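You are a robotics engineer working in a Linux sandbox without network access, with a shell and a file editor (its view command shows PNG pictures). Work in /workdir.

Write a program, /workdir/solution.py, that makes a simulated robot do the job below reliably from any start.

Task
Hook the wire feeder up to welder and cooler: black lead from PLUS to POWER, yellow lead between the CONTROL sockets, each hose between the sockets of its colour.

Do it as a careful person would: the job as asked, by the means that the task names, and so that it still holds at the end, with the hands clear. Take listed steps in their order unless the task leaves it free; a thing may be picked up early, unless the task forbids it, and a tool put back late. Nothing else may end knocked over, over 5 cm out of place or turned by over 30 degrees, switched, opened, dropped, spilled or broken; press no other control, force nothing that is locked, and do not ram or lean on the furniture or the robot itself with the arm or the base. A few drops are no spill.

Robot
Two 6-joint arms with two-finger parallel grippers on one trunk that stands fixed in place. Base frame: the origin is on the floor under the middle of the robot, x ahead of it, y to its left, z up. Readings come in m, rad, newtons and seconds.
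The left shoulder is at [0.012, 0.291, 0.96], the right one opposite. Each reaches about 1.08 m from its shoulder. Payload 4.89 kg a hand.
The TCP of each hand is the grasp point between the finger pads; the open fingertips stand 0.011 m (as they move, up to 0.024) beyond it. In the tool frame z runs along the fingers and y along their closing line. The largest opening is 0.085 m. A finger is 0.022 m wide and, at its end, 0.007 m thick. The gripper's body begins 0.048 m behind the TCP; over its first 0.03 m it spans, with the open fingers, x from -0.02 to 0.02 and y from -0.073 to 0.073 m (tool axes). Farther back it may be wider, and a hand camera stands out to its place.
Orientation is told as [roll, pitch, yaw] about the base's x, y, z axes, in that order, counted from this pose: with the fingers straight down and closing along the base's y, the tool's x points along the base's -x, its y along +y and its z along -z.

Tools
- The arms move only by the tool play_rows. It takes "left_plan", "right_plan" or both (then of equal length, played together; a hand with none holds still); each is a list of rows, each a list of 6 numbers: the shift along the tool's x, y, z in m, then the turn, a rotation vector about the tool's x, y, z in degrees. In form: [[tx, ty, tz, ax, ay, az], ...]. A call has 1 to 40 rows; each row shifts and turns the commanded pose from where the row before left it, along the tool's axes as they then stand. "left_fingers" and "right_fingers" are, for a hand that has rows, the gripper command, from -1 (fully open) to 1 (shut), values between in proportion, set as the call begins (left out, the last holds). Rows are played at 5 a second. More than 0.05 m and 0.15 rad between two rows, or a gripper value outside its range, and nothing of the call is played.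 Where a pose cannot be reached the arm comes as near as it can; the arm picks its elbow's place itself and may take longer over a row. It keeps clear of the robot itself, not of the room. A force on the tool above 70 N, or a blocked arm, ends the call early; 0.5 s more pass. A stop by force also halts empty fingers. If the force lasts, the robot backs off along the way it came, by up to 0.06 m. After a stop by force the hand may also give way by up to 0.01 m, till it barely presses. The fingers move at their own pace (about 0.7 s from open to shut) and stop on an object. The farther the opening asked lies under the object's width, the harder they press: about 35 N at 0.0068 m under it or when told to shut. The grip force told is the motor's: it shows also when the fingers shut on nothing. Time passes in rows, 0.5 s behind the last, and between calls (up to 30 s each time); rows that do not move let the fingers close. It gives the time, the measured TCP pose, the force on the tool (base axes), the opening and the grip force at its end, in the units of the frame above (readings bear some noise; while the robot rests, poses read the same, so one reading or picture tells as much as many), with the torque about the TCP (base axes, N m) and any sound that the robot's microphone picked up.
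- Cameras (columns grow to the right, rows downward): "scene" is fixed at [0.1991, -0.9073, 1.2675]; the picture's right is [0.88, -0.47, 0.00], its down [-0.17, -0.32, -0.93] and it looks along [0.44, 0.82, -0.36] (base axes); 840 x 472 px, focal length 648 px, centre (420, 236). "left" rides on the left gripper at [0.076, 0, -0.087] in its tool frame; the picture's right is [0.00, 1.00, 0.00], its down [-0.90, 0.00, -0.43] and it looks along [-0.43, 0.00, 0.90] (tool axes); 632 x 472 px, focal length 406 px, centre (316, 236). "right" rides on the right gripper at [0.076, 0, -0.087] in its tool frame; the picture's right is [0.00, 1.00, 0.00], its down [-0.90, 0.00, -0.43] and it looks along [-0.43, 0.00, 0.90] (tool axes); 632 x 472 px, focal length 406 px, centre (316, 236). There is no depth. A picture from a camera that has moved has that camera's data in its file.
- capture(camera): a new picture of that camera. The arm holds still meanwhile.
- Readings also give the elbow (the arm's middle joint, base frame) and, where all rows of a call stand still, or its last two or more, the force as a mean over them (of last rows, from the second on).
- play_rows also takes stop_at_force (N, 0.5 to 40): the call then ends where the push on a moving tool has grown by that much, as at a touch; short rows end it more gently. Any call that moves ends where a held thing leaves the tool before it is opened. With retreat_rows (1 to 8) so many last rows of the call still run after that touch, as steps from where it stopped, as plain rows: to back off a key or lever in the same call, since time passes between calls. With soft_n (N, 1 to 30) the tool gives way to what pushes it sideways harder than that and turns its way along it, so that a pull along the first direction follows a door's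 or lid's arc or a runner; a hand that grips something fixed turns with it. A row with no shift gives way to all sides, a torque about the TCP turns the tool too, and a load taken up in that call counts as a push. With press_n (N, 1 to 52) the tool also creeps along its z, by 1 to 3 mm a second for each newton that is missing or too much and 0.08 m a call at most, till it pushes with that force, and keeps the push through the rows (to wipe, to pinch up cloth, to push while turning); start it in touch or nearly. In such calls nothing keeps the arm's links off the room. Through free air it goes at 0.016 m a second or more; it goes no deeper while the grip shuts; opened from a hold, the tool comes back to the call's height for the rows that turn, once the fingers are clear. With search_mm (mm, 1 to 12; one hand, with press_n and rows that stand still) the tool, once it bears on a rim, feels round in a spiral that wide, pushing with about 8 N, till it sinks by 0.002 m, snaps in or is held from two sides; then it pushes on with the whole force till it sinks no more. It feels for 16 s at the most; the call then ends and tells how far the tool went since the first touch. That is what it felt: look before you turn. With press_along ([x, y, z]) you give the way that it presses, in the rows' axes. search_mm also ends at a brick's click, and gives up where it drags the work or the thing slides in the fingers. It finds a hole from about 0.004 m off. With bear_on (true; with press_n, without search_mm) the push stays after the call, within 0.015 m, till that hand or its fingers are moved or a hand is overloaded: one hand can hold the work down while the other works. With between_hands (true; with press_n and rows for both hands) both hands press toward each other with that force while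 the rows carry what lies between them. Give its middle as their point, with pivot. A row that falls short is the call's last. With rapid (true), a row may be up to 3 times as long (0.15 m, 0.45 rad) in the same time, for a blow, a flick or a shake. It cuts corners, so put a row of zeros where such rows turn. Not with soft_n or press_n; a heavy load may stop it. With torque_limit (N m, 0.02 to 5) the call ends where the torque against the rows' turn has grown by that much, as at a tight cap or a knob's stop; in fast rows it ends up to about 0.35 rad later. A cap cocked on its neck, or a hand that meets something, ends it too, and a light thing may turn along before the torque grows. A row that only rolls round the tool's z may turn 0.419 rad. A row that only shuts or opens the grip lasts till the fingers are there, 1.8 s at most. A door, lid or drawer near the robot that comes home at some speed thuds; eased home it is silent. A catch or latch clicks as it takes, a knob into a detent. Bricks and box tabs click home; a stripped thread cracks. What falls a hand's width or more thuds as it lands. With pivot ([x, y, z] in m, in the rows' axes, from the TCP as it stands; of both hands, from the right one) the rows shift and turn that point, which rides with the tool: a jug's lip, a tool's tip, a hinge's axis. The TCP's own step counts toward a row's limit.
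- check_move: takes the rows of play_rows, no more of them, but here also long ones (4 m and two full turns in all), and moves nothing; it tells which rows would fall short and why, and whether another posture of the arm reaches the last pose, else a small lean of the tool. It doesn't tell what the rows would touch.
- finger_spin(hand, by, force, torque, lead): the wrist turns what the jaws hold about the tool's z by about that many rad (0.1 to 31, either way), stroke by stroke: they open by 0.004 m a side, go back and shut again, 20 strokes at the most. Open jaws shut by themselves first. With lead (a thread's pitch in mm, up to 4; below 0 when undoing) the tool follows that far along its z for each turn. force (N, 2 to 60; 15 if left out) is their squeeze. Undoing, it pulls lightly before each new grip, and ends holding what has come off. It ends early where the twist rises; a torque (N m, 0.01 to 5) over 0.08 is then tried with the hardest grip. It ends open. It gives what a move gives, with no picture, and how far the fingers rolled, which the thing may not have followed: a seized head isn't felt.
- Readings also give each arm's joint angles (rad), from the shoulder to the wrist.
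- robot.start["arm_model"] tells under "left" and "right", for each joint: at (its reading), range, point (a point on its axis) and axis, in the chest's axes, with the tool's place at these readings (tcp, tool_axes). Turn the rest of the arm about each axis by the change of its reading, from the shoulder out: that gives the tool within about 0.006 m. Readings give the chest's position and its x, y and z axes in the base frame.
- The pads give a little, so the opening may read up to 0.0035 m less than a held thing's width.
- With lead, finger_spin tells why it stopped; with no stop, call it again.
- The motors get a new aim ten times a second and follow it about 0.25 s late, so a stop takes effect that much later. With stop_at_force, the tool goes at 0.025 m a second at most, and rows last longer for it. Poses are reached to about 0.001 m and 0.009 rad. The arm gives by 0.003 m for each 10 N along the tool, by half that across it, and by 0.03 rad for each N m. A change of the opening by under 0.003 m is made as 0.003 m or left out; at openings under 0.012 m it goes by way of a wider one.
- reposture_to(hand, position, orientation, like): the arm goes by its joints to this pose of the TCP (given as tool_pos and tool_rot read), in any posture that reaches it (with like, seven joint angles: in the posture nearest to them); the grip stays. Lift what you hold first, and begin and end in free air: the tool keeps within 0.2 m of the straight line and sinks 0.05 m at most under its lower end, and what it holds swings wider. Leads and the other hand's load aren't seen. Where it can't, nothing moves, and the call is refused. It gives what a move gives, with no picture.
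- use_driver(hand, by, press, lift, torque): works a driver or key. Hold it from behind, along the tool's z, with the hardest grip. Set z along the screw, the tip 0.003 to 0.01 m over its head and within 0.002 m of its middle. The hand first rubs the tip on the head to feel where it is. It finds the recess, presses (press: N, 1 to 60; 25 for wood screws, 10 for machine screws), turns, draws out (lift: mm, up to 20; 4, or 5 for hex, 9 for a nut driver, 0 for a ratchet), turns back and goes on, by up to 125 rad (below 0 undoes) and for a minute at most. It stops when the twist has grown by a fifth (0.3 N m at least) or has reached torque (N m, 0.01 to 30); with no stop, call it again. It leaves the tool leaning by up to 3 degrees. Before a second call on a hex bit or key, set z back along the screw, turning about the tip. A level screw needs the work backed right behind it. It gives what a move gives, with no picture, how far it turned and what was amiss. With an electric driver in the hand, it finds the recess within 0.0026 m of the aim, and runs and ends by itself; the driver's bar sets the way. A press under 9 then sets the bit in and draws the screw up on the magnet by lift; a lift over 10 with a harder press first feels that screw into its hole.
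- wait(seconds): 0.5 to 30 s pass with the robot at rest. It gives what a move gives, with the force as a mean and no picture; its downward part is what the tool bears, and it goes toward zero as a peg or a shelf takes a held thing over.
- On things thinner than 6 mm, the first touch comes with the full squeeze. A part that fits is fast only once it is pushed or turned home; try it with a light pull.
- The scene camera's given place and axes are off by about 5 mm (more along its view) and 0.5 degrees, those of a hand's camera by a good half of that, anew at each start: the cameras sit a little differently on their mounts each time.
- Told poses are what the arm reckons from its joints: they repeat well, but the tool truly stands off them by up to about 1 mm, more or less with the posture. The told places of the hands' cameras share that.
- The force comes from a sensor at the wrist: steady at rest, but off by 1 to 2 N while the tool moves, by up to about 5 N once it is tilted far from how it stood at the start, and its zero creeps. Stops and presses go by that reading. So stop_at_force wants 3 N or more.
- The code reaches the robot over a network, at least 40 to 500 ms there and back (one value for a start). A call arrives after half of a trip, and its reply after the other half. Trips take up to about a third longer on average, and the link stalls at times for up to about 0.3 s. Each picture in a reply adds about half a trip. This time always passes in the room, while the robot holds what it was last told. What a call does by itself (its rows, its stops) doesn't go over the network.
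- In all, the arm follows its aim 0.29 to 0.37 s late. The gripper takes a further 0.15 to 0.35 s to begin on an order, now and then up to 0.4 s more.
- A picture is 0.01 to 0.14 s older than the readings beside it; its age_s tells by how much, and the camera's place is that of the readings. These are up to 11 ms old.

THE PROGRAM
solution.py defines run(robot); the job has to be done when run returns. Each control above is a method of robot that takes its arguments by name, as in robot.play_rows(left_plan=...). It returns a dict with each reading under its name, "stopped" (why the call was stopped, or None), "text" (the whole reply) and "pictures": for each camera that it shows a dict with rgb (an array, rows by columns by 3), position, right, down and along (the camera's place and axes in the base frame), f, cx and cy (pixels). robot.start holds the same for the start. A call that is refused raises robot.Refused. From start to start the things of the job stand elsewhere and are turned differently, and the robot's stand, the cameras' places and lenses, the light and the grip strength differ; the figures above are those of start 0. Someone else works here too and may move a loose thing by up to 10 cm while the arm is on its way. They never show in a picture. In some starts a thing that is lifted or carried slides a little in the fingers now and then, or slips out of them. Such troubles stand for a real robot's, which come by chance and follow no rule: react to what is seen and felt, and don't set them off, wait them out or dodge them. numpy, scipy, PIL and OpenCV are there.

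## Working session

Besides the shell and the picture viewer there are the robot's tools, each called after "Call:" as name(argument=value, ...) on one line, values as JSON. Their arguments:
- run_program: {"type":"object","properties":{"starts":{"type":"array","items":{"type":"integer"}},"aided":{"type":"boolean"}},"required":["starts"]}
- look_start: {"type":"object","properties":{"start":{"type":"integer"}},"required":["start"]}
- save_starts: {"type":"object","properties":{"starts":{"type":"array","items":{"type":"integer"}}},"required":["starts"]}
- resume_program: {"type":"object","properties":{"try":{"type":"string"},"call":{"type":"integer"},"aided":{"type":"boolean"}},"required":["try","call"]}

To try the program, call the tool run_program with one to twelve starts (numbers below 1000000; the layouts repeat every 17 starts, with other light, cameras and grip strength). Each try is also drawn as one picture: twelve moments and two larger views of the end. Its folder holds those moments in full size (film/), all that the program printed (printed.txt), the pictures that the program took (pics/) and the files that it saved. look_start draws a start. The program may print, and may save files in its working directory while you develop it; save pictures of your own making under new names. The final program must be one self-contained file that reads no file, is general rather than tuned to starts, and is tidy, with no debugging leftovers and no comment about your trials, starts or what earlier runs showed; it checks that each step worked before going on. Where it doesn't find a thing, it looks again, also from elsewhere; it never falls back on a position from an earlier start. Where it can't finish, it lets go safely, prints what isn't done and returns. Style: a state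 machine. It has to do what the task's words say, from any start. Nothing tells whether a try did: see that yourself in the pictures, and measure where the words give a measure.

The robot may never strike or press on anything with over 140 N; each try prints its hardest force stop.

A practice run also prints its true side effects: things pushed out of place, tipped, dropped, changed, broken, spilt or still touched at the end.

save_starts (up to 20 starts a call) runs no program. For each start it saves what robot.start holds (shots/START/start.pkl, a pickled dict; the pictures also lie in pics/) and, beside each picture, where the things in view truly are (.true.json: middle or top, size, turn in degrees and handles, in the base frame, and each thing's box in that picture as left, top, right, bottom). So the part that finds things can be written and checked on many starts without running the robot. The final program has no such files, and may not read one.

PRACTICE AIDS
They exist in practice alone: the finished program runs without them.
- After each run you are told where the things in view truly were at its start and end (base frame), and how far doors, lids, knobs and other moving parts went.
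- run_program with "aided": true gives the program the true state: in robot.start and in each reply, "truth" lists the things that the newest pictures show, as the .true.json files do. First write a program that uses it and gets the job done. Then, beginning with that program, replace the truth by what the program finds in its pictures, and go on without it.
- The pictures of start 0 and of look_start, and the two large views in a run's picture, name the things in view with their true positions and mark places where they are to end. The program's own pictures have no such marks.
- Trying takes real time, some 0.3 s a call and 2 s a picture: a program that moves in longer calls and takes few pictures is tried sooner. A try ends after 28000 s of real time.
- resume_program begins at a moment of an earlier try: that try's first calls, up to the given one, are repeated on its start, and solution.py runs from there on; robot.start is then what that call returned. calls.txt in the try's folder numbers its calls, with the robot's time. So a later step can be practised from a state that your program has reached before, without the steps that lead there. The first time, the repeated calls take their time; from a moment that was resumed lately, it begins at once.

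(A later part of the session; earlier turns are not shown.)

View /workdir/view/a.png

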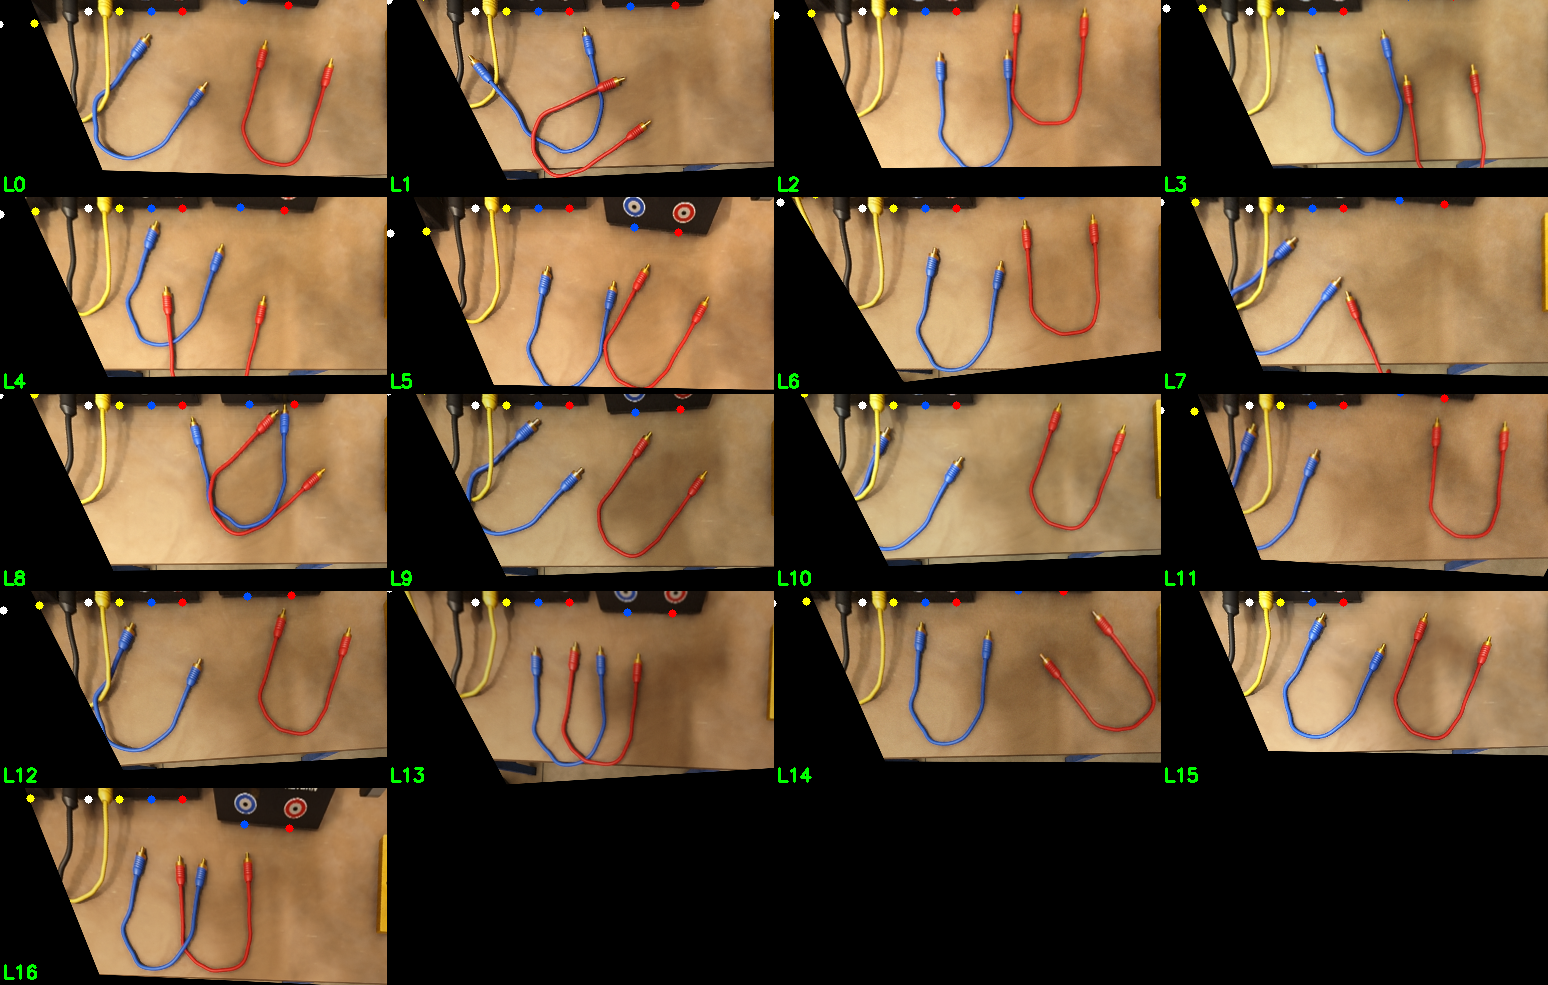

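```bash
cd /workdir && wc -l src/* && cat src/f_job.py
```

```text
  171 src/a_head.py
  163 src/b2_machines.py
  123 src/b_rings.py
  335 src/c_plugs.py
  112 src/d_arm.py
  431 src/e2_hand.py
   71 src/e_room.py
  391 src/f_job.py
 1797 total
# ---------------------------------------------------------------- the job

# Each lead with its ends, in the order that lets its loose end swing clear of the other leads.
LINKS = (("black lead", "black", ("feeder", "POWER"), ("welder", "PLUS")),
         ("yellow lead", "yellow", ("welder", "CONTROL"), ("feeder", "CONTROL")),
         ("red hose", "red", ("feeder", "OUT"), ("cooler", "RETURN")),
         ("blue hose", "blue", ("feeder", "IN"), ("cooler", "SUPPLY")))
CARRY_HEIGHT = 0.08           # of a held plug over the bench: above the plugs that are seated
STAND_OFF = 0.012             # of the pin from its socket before the push
GRIPPED_PUSH, FIRM_PUSH = 34, 46
TRIES, ROUNDS = 9, 3          # setbacks that a plug may have in a round; rounds over all leads


class State(Enum):
    PARK = auto()
    SURVEY = auto()
    CHOOSE = auto()
    LOCATE = auto()
    FIND = auto()
    DESCEND = auto()
    FOLLOW = auto()
    SLIDE = auto()
    DRAG = auto()
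    HAUL = auto()
    GRIP = auto()
    CARRY = auto()
    AIM = auto()
    INSERT = auto()
    CHECK = auto()
    PRESS = auto()
    PUT_BACK = auto()
    INSPECT = auto()
    FINISH = auto()
    DONE = auto()


@dataclass(eq=False)
class Lead:
    name: str
    sockets: list
    setbacks: list            # the states that have failed since a plug of this lead last went home

    def sockets_that_are(self, fill):
        return [socket for socket in self.sockets if socket.fill is fill]

    @property
    def done(self):
        return self.sockets == self.sockets_that_are(Fill.HOME)


class Job:
    def __init__(self, robot):
        self.robot = robot
        self.arm = Arm(robot, "right")
        self.state = State.PARK
        self.leads, self.rounds = [], 0
        self.room = self.eyes = self.hand = None
        self.lead = self.socket = self.plug = self.views = self.grip = self.trace = self.cable = None

    def run(self):
        steps = {State.PARK: self.park, State.SURVEY: self.survey, State.CHOOSE: self.choose, State.LOCATE: self.locate,
                 State.FIND: self.find, State.DESCEND: self.descend, State.FOLLOW: self.follow, State.SLIDE: self.slide,
                 State.DRAG: self.drag, State.HAUL: self.haul, State.GRIP: self.take, State.CARRY: self.carry,
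                 State.AIM: self.aim, State.INSERT: self.insert, State.CHECK: self.check, State.PRESS: self.press,
                 State.PUT_BACK: self.put_back, State.INSPECT: self.inspect, State.FINISH: self.finish}
        while self.state is not State.DONE:
            try:
                self.state = steps[self.state]()
            except Exception as error:
                self.state = self.fault(error)

    def fault(self, error):
        """A refused call or a failed computation: the hand lets go safely and the job goes on where it can."""
        reason = f"{self.state.name} broke off ({error})"
        if self.lead is None or self.state is State.PUT_BACK:
            print(reason)
            return State.DONE if self.state is State.FINISH else State.FINISH
        if self.state in (State.INSERT, State.PRESS):
            self.socket.fill = Fill.LOOSE
        return self.setback(reason, State.PUT_BACK)

    @property
    def sockets(self):
        return [socket for lead in self.leads for socket in lead.sockets]

    def setback(self, reason, state=State.CHOOSE):
        print(f"{self.lead.name}: {reason}")
        self.lead.setbacks.append(self.state)
        return state

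    def start_afresh(self, leads):
        for record in (self.hand.in_vain, self.eyes.mirages, *(lead.setbacks for lead in leads)):
            record.clear()

    def park(self):
        """Lifts both hands and takes the left one back beside the trunk, out of the way."""
        left = Arm(self.robot, "left")
        left.nudge(0.05 * UP, 0.03)
        left.line(Pose(np.array([0.35, 0.42, left.pose.place[2]]), left.pose.axes), 0.04)
        self.arm.nudge(0.03 * UP, 0.03)
        return State.SURVEY

    def survey(self):
        """Looks round from high up till the three machines are known, then studies each from close by."""
        survey, home = Survey(), self.arm.pose.place
        for shift, heading in product(([0, 0, 0], [0, 0.2, 0], [0.15, 0, 0], [0.1, -0.2, 0]), (0, 40, 80, -40)):
            self.arm.line(Pose(home + shift, facing(heading * DEG, LEAN)), 0.035)
            survey.add(self.arm.picture())
            machines = group_rings(survey.rings)
            if len(machines) == len(MODELS):
                break
        else:
            print("Not done: no lead is plugged in, as the three machines were not found.")
            return State.FINISH
        self.room = Room(self.arm, machines)
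        self.eyes, self.hand = Eyes(self.room, survey), Hand(self.room)
        views = {name: self.eyes.study(machines[name]) for name in ("cooler", "feeder", "welder")}

        def socket(colour, name, word):
            """The socket of that colour; where a machine has two, the lettering decides."""
            machine = machines[name]
            ring = max((ring for ring in machine.rings if ring.colour == colour), key=lambda ring: sum(
                label_likeness(view, ring.centre, machine.heading, word) for view in views[name]))
            return Socket(f"{name} {word}", colour, machine, machine.rings.index(ring))

        self.leads = [Lead(name, [socket(colour, *end) for end in ends], []) for name, colour, *ends in LINKS]
        self.room.sockets = self.sockets
        return State.CHOOSE

    def choose(self):
        self.lead = next((lead for lead in self.leads if not lead.done and len(lead.setbacks) < TRIES), None)
        return State.LOCATE if self.lead else State.INSPECT

    def locate(self):
        """Makes sure where the lead's two machines stand."""
        self.arm.fingers(WIDEST)
        for socket in sorted(self.lead.sockets, key=lambda socket: length(socket.centre - self.arm.pose.place)):
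            self.eyes.locate(socket.machine)
        return State.CHECK if self.lead.sockets_that_are(Fill.LOOSE) else State.FIND

    def pair_up(self, sockets, found):
        """The socket to fill next and the sighting of its plug. Ends keep their sides, so the lead stays untwisted."""
        if len(found) < 2:
            return min(sockets, key=lambda socket: length(socket.centre - found[0][0].middle)), found[0]
        way = sockets[0].centre - sockets[1].centre
        found = sorted(found, key=lambda sighting: -sighting[0].middle @ way)
        crosses = [(sockets[0].centre - found[1][0].middle) @ way < 0,
                   (sockets[1].centre - found[0][0].middle) @ way > 0]
        end = crosses.index(False) if any(crosses) else len(self.lead.setbacks) // 4 % 2
        return sockets[end], found[end]

    def find(self):
        """Finds a loose plug of the lead, measures it and decides how to take it."""
        lead, tries = self.lead, len(self.lead.setbacks)
        empty = lead.sockets_that_are(Fill.EMPTY)
        found = self.eyes.search(lead.sockets, len(empty), (0, 30, -30)[tries % 3] * DEG)
        lost = len(empty) == 1 and lead.setbacks[-1:] == [State.FIND]
        if not found:
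            return self.setback("no loose plug found", State.HAUL if lost else State.CHOOSE)
        self.socket, (guess, overview) = self.pair_up(empty, found)
        plug, views = self.eyes.examine(guess, overview, flip=tries % 2)
        self.plug, self.views, self.grip, self.cable = plug or guess, [overview, *views], None, None
        if plug is None and occupied(self.views, guess.at(np.linspace(0.02, 0.05, 8))).mean() < 0.5:
            self.eyes.mirages.append(guess.middle)
            return self.setback("nothing lies where a plug seemed to", State.HAUL if lost else State.CHOOSE)
        if plug is None:
            again = lead.setbacks[-1:] == [State.FIND]
            return self.setback("the plug did not show at a close look", State.FOLLOW if again else State.CHOOSE)
        self.grip = self.hand.plug_grip(plug, self.views)
        raised = plug.middle[2] > self.room.bench_z + plug.shape.radius + 0.01
        allowed = np.inf if lead.setbacks[-2:] == [State.FOLLOW] * 2 else BARRED if raised else 2 * CLEAR
        return State.DESCEND if self.grip and self.grip.clutter < allowed else State.FOLLOW

    def descend(self):
        """Comes down on the plug from above."""
        return State.GRIP if self.hand.descend(self.grip) else self.setback("a finger landed on something")

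    def follow(self):
        """Follows the cable of a plug that is hemmed in, and puts the fingers round it where there is room."""
        plug = self.plug
        self.views += self.eyes.look_round(plug.at(0.11))
        self.trace = trace_cable(self.views[-1], plug, 20)
        self.cable = self.hand.cable_grip(plug, self.trace, self.views)
        note("cable", self.cable, self.cable and float(length(self.cable.pose.place - self.plug.middle)))
        if not (self.cable and self.hand.descend(self.cable)):
            return self.setback("no place to take the cable")
        pose = self.cable.pose
        close_behind = length(pose.place - plug.middle) < 0.11 and abs(wrap(pose.angles[0] - plug.heading)) < 57 * DEG
        promising = self.grip and self.grip.clutter < BARRED and not {State.SLIDE, State.GRIP} & set(self.lead.setbacks)
        return State.SLIDE if close_behind and promising else State.DRAG

    def slide(self):
        """Runs the open fingers up the cable to the plug: they shove the other leads aside."""
        plug, lean = self.plug, self.grip.pose.angles[1]
        left = length((self.cable.pose.place - plug.middle)[:2]) - 0.012
        way = [grip_pose(place, heading, 0, plug.shape.cable - 0.001, lean)
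               for place, heading in self.trace[::-1] if length(place - plug.middle) < left]
        return State.GRIP if self.hand.slide(way[::2], self.grip) else self.setback("the way up the cable was blocked")

    def drag(self):
        """Takes the lead by its cable and draws the plug to where the fingers can get round it."""
        if not self.hand.close_on(self.cable):
            return self.setback("the fingers did not close on the cable alone")
        start = self.arm.pose
        sockets = sorted(self.lead.sockets, key=lambda socket: socket is not self.socket)
        least = 0.035 + 0.015 * self.lead.setbacks.count(State.DRAG)
        goal = drag_goal(self.room, self.plug, start, sockets, self.views, least)
        self.hand.draw([start.shifted(0.02 * UP), goal.shifted(0.02 * UP)])
        self.hand.lay_down(self.cable)
        return self.setback("the plug had to be drawn out")

    def haul(self):
        """An end that shows nowhere may hang over the bench's edge. Follows the cable from the seated end
        as far as it is on the bench, lifts it there and lays the rest down along the machines."""
        seated, empty = sorted(self.lead.sockets, key=lambda socket: socket.fill is Fill.EMPTY)
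        hand, plug = self.hand, seated.plug_at(seated.shape.pin)
        views = self.eyes.look_round(seated.on_bench(0.22, 0))
        trace = low_stretch(views, plug.colour, trace_cable(views[-1], plug, 36)[:10:-1])[3:]
        cable = hand.cable_grip(plug, trace, views)
        note("cable", cable, cable and seated.pose.local(cable.pose.place) * 1000)
        if not (cable and hand.descend(cable) and hand.close_on(cable)):
            return self.setback("no place to take the cable")
        place, heading = min(trace, key=lambda point: length(point[0] - cable.pose.place))
        side, start = np.sign(seated.pose.local(empty.centre)[1]), self.arm.pose
        for swing in (100, 80, 55):
            axes = level(self.room.within_stance(start, seated.heading - side * swing * DEG - heading)) @ start.axes
            high, low = (Pose(start.place - place + seated.on_bench(before, side * aside) + height * UP, axes)
                         for before, aside, height in ((0.135, 0.075, 0.18), (0.19, -0.01, 0.03)))
            if self.room.allows(high, 0.01) and self.room.allows(low, 0.01):
                break
        hand.draw([start.toward(high, 0.3).shifted(0.03 * UP), high])
        hand.draw([low])
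        hand.lay_down(cable)
        return self.setback("the loose end had to be fetched back")

    def take(self):
        """Grips the plug. After a slide it is drawn back the way the fingers came, from under what they shoved."""
        if not self.hand.close_on(self.grip):
            return self.setback("the fingers did not close on the plug alone")
        self.hand.hold(self.plug.moved([0, 0, self.hand.higher, 0, 0]))
        if self.cable:
            back = 0.055 * ahead(bearing(self.cable.pose.place - self.plug.middle)) + 0.004 * UP
            self.hand.draw([self.arm.pose.shifted(back)])
        return State.CARRY

    def over_socket(self, before):
        """The tool's pose with the held plug at carrying height, that far before the socket."""
        return self.hand.pose_for(self.socket.plug_at(-before)).shifted((CARRY_HEIGHT - SOCKET_HEIGHT) * UP)

    def still_held(self):
        return self.arm.opening > 2 * self.socket.shape.radius - 0.003

    def carry(self):
        """Lifts the plug and takes it to where the camera sees it against the bench."""
        if (self.hand.lift(CARRY_HEIGHT, self.views) and self.room.travel(self.over_socket(0.1), stop_at_force=SNAG)
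                and self.still_held()):
            return State.AIM
        if not self.still_held():
            return self.setback("the plug slipped from the fingers", State.PUT_BACK)
        self.hand.in_vain.append(self.grip.pose.place)
        return self.setback("the lead caught on something", State.PUT_BACK)

    def aim(self):
        """Looks whether the plug has slid in the fingers, and brings it before its socket."""
        arm, hand, socket = self.arm, self.hand, self.socket
        seen = self.eyes.in_hand(hand.plug)
        hand.midline = np.clip(arm.pose.local(seen.middle)[1], -0.003, 0.003)
        hand.hold(seen)
        depths = (-STAND_OFF, 0, 0.7 * socket.shape.pin, socket.shape.pin)
        way = [self.over_socket(0.035)] + [hand.pose_for(socket.plug_at(depth)) for depth in depths]
        above, before, _, at_latch, _ = hand.best_roll(way, socket)
        note("roll", before.angles / DEG, hand.midline, self.room.gaps([above, before, at_latch], arm.opening)[0] * 1e3)
        if not self.room.allows(at_latch, 0.001, arm.opening):
            return self.setback("the plug sits askew in the fingers", State.PUT_BACK)
        if (self.room.travel(above, stop_at_force=SNAG) and arm.line(before, 0.005, stop_at_force=SNAG)
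                and self.still_held()):
            arm.settle(before)
            return State.INSERT
        return self.setback("the way to the socket failed", State.PUT_BACK)

    def insert(self):
        """Feels the pin into its hole and pushes as hard as the pads allow."""
        arm, hand, socket, pin = self.arm, self.hand, self.socket, self.socket.shape.pin
        snaps, again = arm.snaps, self.lead.setbacks[-1:] == [State.INSERT]

        def short_by(distance):
            return arm.snaps == snaps and socket.depth(hand.plug) < pin - distance

        hand.tare()
        arm.nudge(STAND_OFF * ahead(socket.heading), rest=3, stop_at_force=8)
        hand.push(socket, 10, pin)
        if short_by(0.0085):
            inward = arm.pose.axes.T @ ahead(socket.heading)
            arm.play([], rest=3, press_n=10, search_mm=6, press_along=inward.tolist())
            arm.play([], rest=3)
            note("search", socket.depth(hand.plug), hand.load(socket))
        if short_by(0.65 * pin):
            hand.push(socket, GRIPPED_PUSH if again else 20, pin - 0.006)
        if short_by(0.65 * pin):
            arm.nudge(-0.04 * ahead(socket.heading), 0.005)
            return self.setback("the pin did not go in", State.PUT_BACK if again else State.CARRY)
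        if arm.snaps == snaps:
            hand.push(socket, GRIPPED_PUSH, pin + 0.003)
        hand.ease(socket)
        return self.release(snaps)

    def release(self, snaps):
        """Lets the plug go in its socket; it is home if the latch has been heard since."""
        self.hand.let_go(2 * self.socket.shape.radius)
        self.hand.withdraw()
        if self.arm.snaps == snaps:
            self.socket.fill = Fill.LOOSE
            return self.setback(f"not yet latched at {self.socket.name}")
        self.socket.fill = Fill.HOME
        self.start_afresh([self.lead])
        return State.CHOOSE

    def check(self):
        """Looks at a socket whose plug may not have latched."""
        socket = self.socket = self.lead.sockets_that_are(Fill.LOOSE)[0]
        self.plug = self.eyes.in_socket(socket)
        if self.plug is None:
            socket.fill = Fill.EMPTY
        elif State.PRESS in self.lead.setbacks and socket.depth(self.plug) > socket.shape.pin - 0.002:
            socket.fill = Fill.HOME
        else:
            return State.PRESS
        return State.CHOOSE

    def press(self):
        """The pads slip on a sleeve before a stiff latch gives: grips behind the plug's taper and pushes on that."""
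        arm, hand, socket, shape = self.arm, self.hand, self.socket, self.socket.shape
        neck = self.plug.at(shape.length)
        straight = socket.plug_at(socket.depth(self.plug))
        pose = grip_pose(neck - PAD * ahead(socket.heading), socket.heading, 0, 0.015, LEAN)
        pose, _ = hand.best_roll([pose, pose.shifted(0.008 * ahead(socket.heading))], socket)
        if not hand.descend(Grip(pose, 2 * shape.neck, 2 * shape.radius + 0.008)):
            return self.setback("no room behind the plug")
        snaps = arm.snaps
        arm.fingers(0)
        note("neck", arm.opening)
        arm.nudge(straight.at(shape.length) - neck, 0.002)
        lift = (0, 0.0015, -0.0015)[self.lead.setbacks.count(State.PRESS) % 3]
        hand.hold(straight.moved([0, 0, -lift, 0, 0]))
        hand.tare()
        hand.push(socket, FIRM_PUSH, shape.pin + 0.008, rigid=False)
        hand.ease(socket, rigid=False)
        return self.release(snaps)

    def put_back(self):
        """Lays a plug that is still carried down where it was taken, and lets go."""
        arm = self.arm
        if self.hand.held and self.socket.fill is Fill.EMPTY and self.still_held():
            self.room.travel(self.grip.pose.backed(0.05), stop_at_force=SNAG)
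            height = arm.pose.place[2] - self.grip.pose.place[2]
            arm.line(arm.pose.backed(-height / np.cos(LEAN)), 0.005, stop_at_force=5)
        if arm.opening < 0.04:
            self.hand.leave_on_bench(max(arm.opening, 2 * self.socket.shape.radius))
        return State.CHOOSE

    def inspect(self):
        """Looks at every socket once more; what is amiss gets another round."""
        left = leftward(self.room.heading)
        self.arm.fingers(WIDEST)
        for machine in sorted(self.room.machines.values(), key=lambda machine: -machine.centre @ left):
            self.eyes.locate(machine)
        for socket in sorted(self.sockets, key=lambda socket: socket.centre @ left):
            plug = self.eyes.in_socket(socket)
            if plug is None:
                socket.fill = Fill.EMPTY
            elif socket.fill is Fill.EMPTY or socket.depth(plug) < socket.shape.pin - 0.0028:
                socket.fill = Fill.LOOSE
        self.rounds += 1
        self.start_afresh(self.leads)
        return State.FINISH if self.rounds == ROUNDS or all(lead.done for lead in self.leads) else State.CHOOSE

    def finish(self):
        """Takes the hand clear and tells what is not done."""
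        self.lead = None
        self.arm.fingers(WIDEST)
        if self.room:
            self.room.travel(self.arm.pose.shifted(0.1 * UP - 0.1 * ahead(self.room.heading)))
        for lead in self.leads:
            for socket in lead.sockets:
                if socket.fill is not Fill.HOME:
                    print(f"Not done: {lead.name} at {socket.name}.")
        return State.DONE


def run(robot):
    Job(robot).run()
```

```bash
cd /workdir && cat src/e2_hand.py
```

```text
# ---------------------------------------------------------------- handling plugs

STIFFNESS = 3300.0            # of the arm against a push, N/m
SNAG = 12                     # the pull on a carried lead that stops the move
CLEAR, BARRED = 0.03, 1.0     # the clutter of a grip that does not count, and that rules it out


class Fill(Enum):
    EMPTY = auto()
    LOOSE = auto()            # a plug has been put in, but may not have latched
    HOME = auto()


@dataclass(eq=False)
class Socket:
    name: str
    colour: str
    machine: Machine
    index: int                # among the machine's rings
    fill: Fill = Fill.EMPTY

    @property
    def centre(self):
        return self.machine.rings[self.index].centre

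    @property
    def heading(self):
        return self.machine.heading

    @property
    def shape(self):
        return SHAPES[self.colour]

    @property
    def pose(self):
        return Pose(self.centre, level(self.heading))

    def plug_at(self, depth):
        """A plug in line with the socket, the tip of its pin that far in."""
        return Plug(self.colour, self.centre + (depth - self.shape.grip) * ahead(self.heading), self.heading)

    def on_bench(self, before, left):
        return self.pose.points(np.array([-before, left, -SOCKET_HEIGHT]))

    def depth(self, plug):
        return self.pose.local(plug.at(0))[0]


@dataclass
class Grip:
    pose: Pose
    width: float              # of what is taken
    opening: float            # on the way down
    clutter: float = 0.0      # the share of the fingers' way that other things seem to take


def grip_pose(axis_point, heading, pitch, depth, lean):
    """Puts the pads round an axis, so that the fingertips reach `depth` under it."""
    axes = facing(wrap(heading), lean + pitch)
    reach = (lowest(0, lean) - depth) / np.cos(lean)
    return Pose(axis_point - reach * axes[:, 2], axes)


def share_taken(views, pose, lengthwise, across, heights, but=None):
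    """The share of these columns, given in a tool's axes, in which a lead seems to be."""
    return occupied(views, pose.points(grid(lengthwise, across, heights)), but).reshape(-1, len(heights)).max(1).mean()


class Hand:
    """Plans grips, takes a plug, knows where it sits in the fingers and pushes it in."""

    def __init__(self, room):
        self.arm, self.room = room.arm, room
        self.held = self.colour = self.unloaded = None
        self.midline = 0.0    # where the camera sees the middle between the pads, along the tool's y
        self.higher = 0.0     # how much higher the bench was last felt than it is seen
        self.in_vain = []     # places where a grip has failed

    def barred(self, pose, width, views, colour, reach):
        """Whether a grip has failed here, or another lead passes over what it takes, within `reach` along it."""
        along, over = np.linspace(-reach, reach, 15), fingertip(width) - np.arange(width + 0.012, 0.06, 0.003)
        return (any(length(place - pose.place) < reach + 0.001 for place in self.in_vain)
                or share_taken(views, pose, along, [-0.3 * width, 0.3 * width], over, colour) > 0.1)

    def clutter(self, pose, opening, views):
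        """The share of the worse finger's way down that no view shows to be free. Seated plugs bar the way."""
        if not self.room.spares_plugs(pose, opening):
            return BARRED
        finger = opening / 2 + np.linspace(0.0005, 0.0085, 5)
        heights = fingertip(opening) - np.arange(0.002, 0.06, 0.003)
        return max(share_taken(views, pose, np.linspace(-PAD, PAD, 9), side * finger, heights) for side in (-1, 1))

    def best_grip(self, poses, width, views, colour, reach):
        """The first clear grip among `poses`, else the least cluttered; None if the hand can take none."""
        grips = []
        for pose in poses:
            if self.room.allows(pose, 0.005, 0.035) and self.room.allows(pose.backed(0.08), 0.01, 0.035):
                barred = self.barred(pose, width, views, colour, reach)
                for opening in width + np.array([0.012, 0.009, 0.006]):
                    grips.append(Grip(pose, width, opening, self.clutter(pose, opening, views) + BARRED * barred))
                    if grips[-1].clutter < CLEAR:
                        return grips[-1]
        return min(grips, key=lambda grip: grip.clutter, default=None)

    def plug_grip(self, plug, views):
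        shape = plug.shape
        depth = min(plug.middle[2] - self.room.bench_z - 0.001, shape.radius + 0.005)
        poses = (grip_pose(plug.at(shape.grip + back), plug.heading, plug.pitch, depth, lean)
                 for lean, back in product((LEAN, 28 * DEG), (0, 0.004, -0.003)))
        return self.best_grip(poses, 2 * shape.radius, views, plug.colour, 0.02)

    def cable_grip(self, plug, trace, views):
        radius = plug.shape.cable
        poses = (grip_pose(place, heading + turn, 0, radius - 0.001, lean)
                 for place, heading in trace for turn in (0, np.pi)
                 if abs(wrap(heading + turn - self.room.heading)) < 110 * DEG for lean in (6 * DEG, 22 * DEG))
        return self.best_grip(poses, 2 * radius, views, plug.colour, PAD)

    def best_roll(self, way, socket):
        """The poses of `way`, rolled about a socket's axis as far as it takes to clear the machine next to it."""
        def clearance(poses):
            return np.minimum(self.room.gaps(poses, 2 * socket.shape.radius + 0.012)[0], 0.006).round(3).sum()

        ways = ([pose.rolled(socket.pose, roll * DEG) for pose in way] for roll in (0, 8, -8, 16, -16, 24, -24))
        return max(ways, key=lambda poses: (self.arm.reaches(poses[-1]), clearance(poses)))

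    def centred(self, pose):
        return pose.shifted(-self.midline * pose.axes[:, 1])

    def descend(self, grip):
        """Lowers the fingers to `grip`, feeling for the bench. False, with the hand back up, where they can't."""
        arm, bench_z, goal = self.arm, self.room.bench_z, self.centred(grip.pose)
        arm.fingers(grip.opening)
        if not self.room.travel(goal.backed(0.06)):
            return False
        arm.settle(goal.backed(0.06))
        aim = goal.place[2] - lowest(0, goal.angles[1])
        deeper = 0.005 if aim < bench_z + 0.002 else 0.0
        free = (arm.line(goal.backed(0.012), 0.005, stop_at_force=4)
                and arm.line(goal.backed(-deeper), 0.002, stop_at_force=4))
        felt = arm.pose.place[2] - lowest(arm.opening, arm.pose.angles[1])
        note("touch", not free, felt - aim)
        if felt > aim + 0.002:
            self.in_vain.append(grip.pose.place)
            self.withdraw()
            return False
        if not free:
            arm.line(arm.pose.backed(0.0018), 0.002)
        self.higher = felt - bench_z if deeper and not free else 0.0
        return True

    def slide(self, way, grip):
        """Runs the open fingers along the bench, by these poses, to `grip`. False, with the hand back up,
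        where they are blocked."""
        self.arm.fingers(grip.width + 0.008)
        for pose in way + [grip.pose]:
            if not self.arm.line(self.centred(pose).shifted((self.higher + 0.0008) * UP), 0.004, stop_at_force=6):
                self.in_vain.append(grip.pose.place)
                self.leave_on_bench(grip.width)
                return False
        return True

    def close_on(self, grip):
        """Shuts the fingers; where they don't hold just what was meant, the hand goes back up."""
        self.arm.fingers(0)
        note("opening", self.arm.opening)
        if -0.0035 < self.arm.opening - grip.width < 0.002:
            return True
        self.in_vain.append(grip.pose.place)
        self.leave_on_bench(max(self.arm.opening, grip.width))
        return False

    def lift(self, height, views):
        """Raises the held plug to that height over the bench. A lead that hangs close by would ride up on the
        fingers or the pin, so the hand first steps away from it. False where the lift is stopped."""
        arm, rise = self.arm, self.room.bench_z + height - self.plug.middle[2]
        floor = np.r_[arm.pose.backed(0.015).place[:2], self.room.bench_z]
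        spokes = [Pose(floor, level(heading)) for heading in np.arange(0, 360, 10) * DEG]
        fan = grid(np.arange(0.008, 0.05, 0.002), [0], np.arange(0.024, 0.055, 0.003))
        hanging = [spoke.axes[:, 0] for spoke in spokes if occupied(views, spoke.points(fan), self.colour).max() > 0.5]
        away = -sum(hanging, np.zeros(3))
        way = [arm.pose.shifted(0.025 * ahead(bearing(away)) + share * rise * UP) for share in (0.15, 1)]
        note("away", float(length(away)) / 1e3, wrap(bearing(away) - self.plug.heading) / DEG / 1e3)
        if length(away) < 6.5 or not all(self.room.allows(pose, 0.02) for pose in way):
            way = [arm.pose.backed(rise / np.cos(LEAN))]
        return all(arm.line(pose, 0.005, stop_at_force=SNAG) for pose in way)

    def hold(self, plug):
        """Notes where `plug` sits in the hand; the pads centre it and line it up."""
        tool, self.colour = self.arm.pose, plug.colour
        x, _, z = tool.local(plug.middle)
        self.held = Pose(np.array([x, self.midline, z]), facing(0, tool.angles[1] - plug.pitch).T)
        self.room.load = self.held.points(grid([plug.shape.grip], [-0.005, 0.005], [-0.005, 0.005]))

    @property
    def plug(self):
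        pose = self.arm.pose @ self.held
        return Plug(self.colour, pose.place, bearing(pose.axes[:, 0]), np.arcsin(pose.axes[2, 0]))

    def pose_for(self, plug):
        """The tool's pose that puts the held plug where `plug` is."""
        return plug.pose @ self.held.inverse

    def draw(self, way):
        """Takes what the hand holds by these poses, as far as there is room and it comes freely."""
        return all(self.room.allows(pose, 0.002) and self.arm.line(pose, 0.005, stop_at_force=8) for pose in way)

    def lay_down(self, grip):
        """Lowers a held cable to the height at which it was taken, and leaves it."""
        self.arm.nudge((grip.pose.place[2] + 0.001 - self.arm.pose.place[2]) * UP, 0.004, stop_at_force=5)
        self.leave_on_bench(grip.width)

    def let_go(self, width):
        self.arm.fingers(width + 0.012)
        self.held, self.room.load = None, np.zeros((0, 3))

    def leave_on_bench(self, width):
        """Lets go and takes the hand up. A twisted lead stays wedged between fingers that are barely open,
        so they open as wide as there is room for while they are still low."""
        arm, room = self.arm, self.room
        self.let_go(width)
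        arm.line(arm.pose.backed(0.012), 0.004, stop_at_force=5)
        for opening in (0.07, 0.055, 0.04):
            if room.allows(arm.pose, 0.003, opening) and room.spares_plugs(arm.pose, opening):
                arm.fingers(opening)
                break
        note("shed", arm.opening)
        self.withdraw()

    def withdraw(self):
        """Takes the empty hand up out of the leads' reach. A lead that hangs on the fingers would drag its
        machines along, so the hand gives it slack till it drops off."""
        arm, free, top = self.arm, self.arm.force, self.arm.pose.backed(0.15)
        for _ in range(8):
            if arm.line(top, 0.005, stop_at_force=5):
                return
            slack = 0.02 * ahead(bearing(arm.force - free))
            note("hooked", arm.force - free, float(length(top.place - arm.pose.place)))
            if self.room.allows(arm.pose.shifted(slack), 0.005):
                arm.nudge(slack, 0.005, stop_at_force=8)
                top = top.shifted(slack)

    def tare(self):
        self.arm.play([], rest=3)
        self.unloaded = self.arm.force

    def load(self, socket):
        """The hand's push on a socket: inward, to the left and up."""
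        return (self.unloaded - self.arm.force) @ level(socket.heading)

    def step(self, socket, inward, rigid):
        """A short move into a socket. A rigid grip gives way to side forces; a plug pushed from
        behind would buckle that way, so there the hand keeps to the socket's axis."""
        sideways = self.load(socket)[1:] / STIFFNESS if rigid else socket.pose.local(self.plug.middle)[1:]
        self.arm.nudge(level(socket.heading) @ np.r_[inward, -0.5 * sideways], rest=3)
        note("push", socket.depth(self.plug), self.load(socket), socket.pose.local(self.plug.middle)[1:] * 1000)

    def push(self, socket, force, depth, rigid=True):
        """Pushes, step by step, till a latch snaps or up to that force or depth."""
        snaps = self.arm.snaps
        for _ in range(25):
            missing = force - self.load(socket)[0]
            if self.arm.snaps > snaps or missing < 0 or socket.depth(self.plug) > depth:
                break
            self.step(socket, min(0.003, 0.0005 + missing / STIFFNESS), rigid)

    def ease(self, socket, rigid=True):
        for _ in range(3):
            if abs(self.load(socket)[0]) > 4:
                self.step(socket, -0.85 * self.load(socket)[0] / STIFFNESS, rigid)


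class Eyes:
    """Takes the hand's camera to where it can see, and finds the plugs with it."""

    def __init__(self, room, survey):
        self.arm, self.room, self.survey = room.arm, room, survey
        self.mirages = []     # places where a close look showed that what seemed a plug is none

    def go_to(self, poses):
        """Goes to the first of `poses` that the hand can take; False if there is none."""
        return any(self.room.allows(pose, 0.015) and self.room.travel(pose) for pose in poses)

    def view(self, hidden=()):
        solids = [box.corners for box in self.room.boxes + list(hidden)]
        return BenchView(self.arm.picture(), self.survey.mount, self.room.bench_z, solids)

    def study(self, machine):
        """Adds close views of a machine's sockets to the survey, and gives them."""
        views = []
        for turn, dip in ((30, 42), (0, 55), (0, 24), (-30, 42), (15, 32), (-15, 32), (0, 42)):
            if len(views) >= 4 and min(map(self.survey.close_sightings, machine.rings)) >= 2:
                break
            if self.go_to(viewpoint(machine.centre, machine.heading + turn * DEG, dip * DEG, distance,
                                    CAMERA_DIP + (5 - dip) * DEG) for distance in (0.25, 0.29, 0.33)):
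                views.append(self.survey.add(self.arm.picture()))
                self.room.update()
        return views

    def locate(self, machine):
        """Looks whether a machine still stands where it did; one that doesn't is measured anew."""
        views = []
        for turn in (0, 25, -25):
            if self.go_to(viewpoint(machine.centre, machine.heading + turn * DEG, 40 * DEG, distance, 30 * DEG)
                          for distance in (0.3, 0.35)):
                views.append(View(self.arm.picture(), self.survey.mount))
                seen = seek_machine(views, machine)
                note("locate", len(machine.rings), seen and float(seen.gap_to(machine)))
                if seen and len(views) == 1 and seen.gap_to(machine) < 0.0015:
                    return
                if seen:
                    machine.rings = seen.rings
                    self.room.update()

    def search(self, sockets, wanted, turn):
        """Loose plugs for these sockets, each with the view that shows it, sought from above the bench
        at one place after another. A doubtful one is given only where there is no clear one. What lies
        far from the machines counts for less: it may be something seen past the bench's edge."""
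        heading, found = self.room.heading, []
        row = Pose(np.mean([socket.centre for socket in sockets], 0) - SOCKET_HEIGHT * UP, level(heading))
        for back, right in ((0.16, 0.03), (0.16, 0.25), (0.16, -0.2), (0.35, 0.03), (0.16, 0.45)):
            spot = row.points(np.array([-back, -right, 0]))
            if self.go_to(viewpoint(spot, heading + turn, 66 * DEG, distance, 10 * DEG) for distance in (0.42, 0.36)):
                view = self.view(self.room.plug_boxes)
                for plug in find_plugs(view, sockets[0].colour):
                    plug.score -= 0.35 * ramp(-row.local(plug.middle)[0], 0.23, 0.3)
                    if all(length(plug.middle - place) > 0.015 for place in self.mirages):
                        found.append((plug, view))
            found.sort(key=lambda sighting: -sighting[0].score)
            clear = [(plug, view) for k, (plug, view) in enumerate(found)
                     if plug.score > 0.75 and not any(other.overlaps(plug) for other, _ in found[:k])]
            if len(clear) >= wanted:
                break
        return clear[:wanted] or [(plug, view) for plug, view in found[:1] if plug.score > 0.5]

    def examine(self, guess, overview, flip):
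        """A loose plug's pose from a side view and one from above, and these views; None where they don't show it."""
        side = (np.sign(wrap(self.room.heading - guess.heading)) or 1) * (-1 if flip else 1)
        plug, views = guess, []
        for turns, dip, lean in (((55, -55, 90, -90, 130, -130), 50 * DEG, 24 * DEG),
                                 ((0, 20, -20, 45, -45, 90, -90, 150), 66 * DEG, 14 * DEG)):
            if not self.go_to(viewpoint(plug.at(0.035), plug.heading + side * turn * DEG, dip, distance, lean)
                              for turn in turns for distance in (0.2, 0.25)):
                return None, views
            views.append(self.view())
            plug = triangulate(overview, views[0], guess) if len(views) == 1 else settle_plug(views, plug)
        likeness = max(plug_likeness(view, plug) for view in views)
        note("likeness", likeness, plug)
        return (plug if plug.score > 0.4 and max(likeness + 0.3, plug.score) > 0.8 else None), views

    def look_round(self, spot):
        """Views of what lies round a spot on the bench; the last is from straight before the machines."""
        return [self.view() for turns in ((-35, 35), (0, 15, -15))
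                if self.go_to(viewpoint(spot, self.room.heading + turn * DEG, 68 * DEG, distance, 8 * DEG)
                              for turn in turns for distance in (0.4, 0.34))]

    def in_hand(self, plug):
        """The held plug as the camera sees it. Unless it has clearly slid, only its side is taken from the picture."""
        views = [self.view([Box(self.arm.pose, (-PAD, -0.03, -0.03), (PAD, 0.03, fingertip(self.arm.opening)))])]
        kept = fit_plug(views, plug, UNMOVED, (0.004, 0.002, 0.001))
        starts = [plug.moved([forward, 0, 0, 0, pitch * DEG])
                  for forward, pitch in ((0, 0), (0.008, 0), (-0.008, 0), (0, 18), (0, -18))]
        slid = max((fit_plug(views, start, IN_HAND) for start in starts), key=lambda fit: fit.score)
        note("hold", kept, slid)
        if slid.score > kept.score + 0.2 and length(slid.at(0) - plug.at(0)) > 0.0025:
            return slid
        return plug.moved([0, plug.pose.local(kept.middle)[1] * (kept.score > 0.4), 0, 0, 0])

    def in_socket(self, socket):
        """The plug that sits in a socket, from the best pair of views; None where none shows."""
        views, best = [], None
        starts = [socket.plug_at(socket.shape.pin - out).moved([0, 0, -0.4 * out, 0, 15 * out])
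                  for out in (0, 0.004, 0.008)]
        for turn in (-28, 28, 0, -55, 55):
            if self.go_to(viewpoint(starts[0].middle, socket.heading + turn * DEG, dip * DEG, distance, 16 * DEG)
                          for dip, distance in ((62, 0.22), (58, 0.25), (54, 0.3))):
                view = self.view()
                fits = [fit_plug([other, view], start, IN_SOCKET) for other in views for start in starts]
                best = max(fits + [best] * bool(best), key=lambda fit: fit.score, default=None)
                views.append(view)
            if best and (best.score > 0.75 or best.score < 0.3 and len(views) > 2):
                break
        note("socket", socket, best and (socket.depth(best) - socket.shape.pin), best)
        return best if best and best.score > 0.45 else None


def lead_maps(views, floor, colour):
    """Two look-up trees of these places on the bench: those under a hanging lead, and with them those
    where a lead of another colour lies."""
    high = np.max([occupied(views, floor + height * UP) for height in np.arange(0.024, 0.055, 0.004)], 0) > 0.5
    low = occupied(views, floor + 0.004 * UP, colour) > 0.5
    return cKDTree(floor[high, :2]), cKDTree(floor[high | low, :2])


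def drag_goal(room, plug, hold, sockets, views, least):
    """Where the hand, with a plug's cable at the pose `hold`, goes to move the plug by at least that much to
    a clear place near the first of its sockets. A short piece of cable carries the plug; a long one only tows it."""
    socket, other = sockets
    row = Pose(np.r_[socket.centre[:2], room.bench_z], level(room.heading))
    floor = row.points(grid(np.arange(-0.33, 0.02, 0.003), np.arange(-0.33, 0.33, 0.003), [0]))
    hanging, leads = lead_maps(views, floor, plug.colour)
    offset = (plug.middle - hold.points(np.array([0, 0, fingertip(0)]))) * [1, 1, 0]
    tips, span = plug.middle - offset, length(offset)
    stiff = ramp(span, 0.13, 0.08)
    turn = level(stiff * room.within_stance(hold, room.heading - plug.heading))

    def cost(shift):
        held = tips + shift
        towed = unit(offset - shift + 1e-9) * min(span, length(offset - shift))
        middle = held + stiff * turn @ offset + (1 - stiff) * towed
        body = middle + np.arange(-0.04, 0.021, 0.01)[:, None] * unit(middle - held + 1e-9)
        way = np.linspace(tips, held, 12)[:, :2]
        crowded = ramp(leads.query(body[:, :2])[0], 0.04, 0.016).mean()
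        crossed = 0.3 * ramp(hanging.query(way)[0].min(), 0.02, 0.008)
        crossed += 0.1 * ramp(leads.query(way)[0].min(), 0.008, 0.003)
        far = 0.5 * length(shift) + 0.3 * length(middle - row.place)
        unmoved = ramp(length(middle - plug.middle), least, least - 0.02)
        off_limits = ramp(row.local(middle)[0], -0.09, -0.06) + ramp(row.local(held)[0], -0.28, -0.33)
        taut = ramp(length(held - other.centre) + span, 0.34, 0.42) * (other.fill is not Fill.EMPTY)
        return crowded + crossed + far + unmoved + off_limits + taut

    shifts = grid(np.arange(-0.16, 0.07, 0.01), np.arange(-0.16, 0.165, 0.01), [0]) @ row.axes.T
    for shift in sorted(shifts, key=cost):
        goal = Pose(tips + shift + turn @ (hold.place - tips), turn @ hold.axes)
        gaps, _ = room.gaps([hold.toward(goal, share) for share in np.linspace(0, 1, 12)])
        if gaps.min() > 0.004 and room.arm.reaches(goal):
            note("drag", float(stiff), row.local(plug.middle)[:2] * 1000, shift @ row.axes * 1000, float(cost(shift)))
            return goal
    return hold
```

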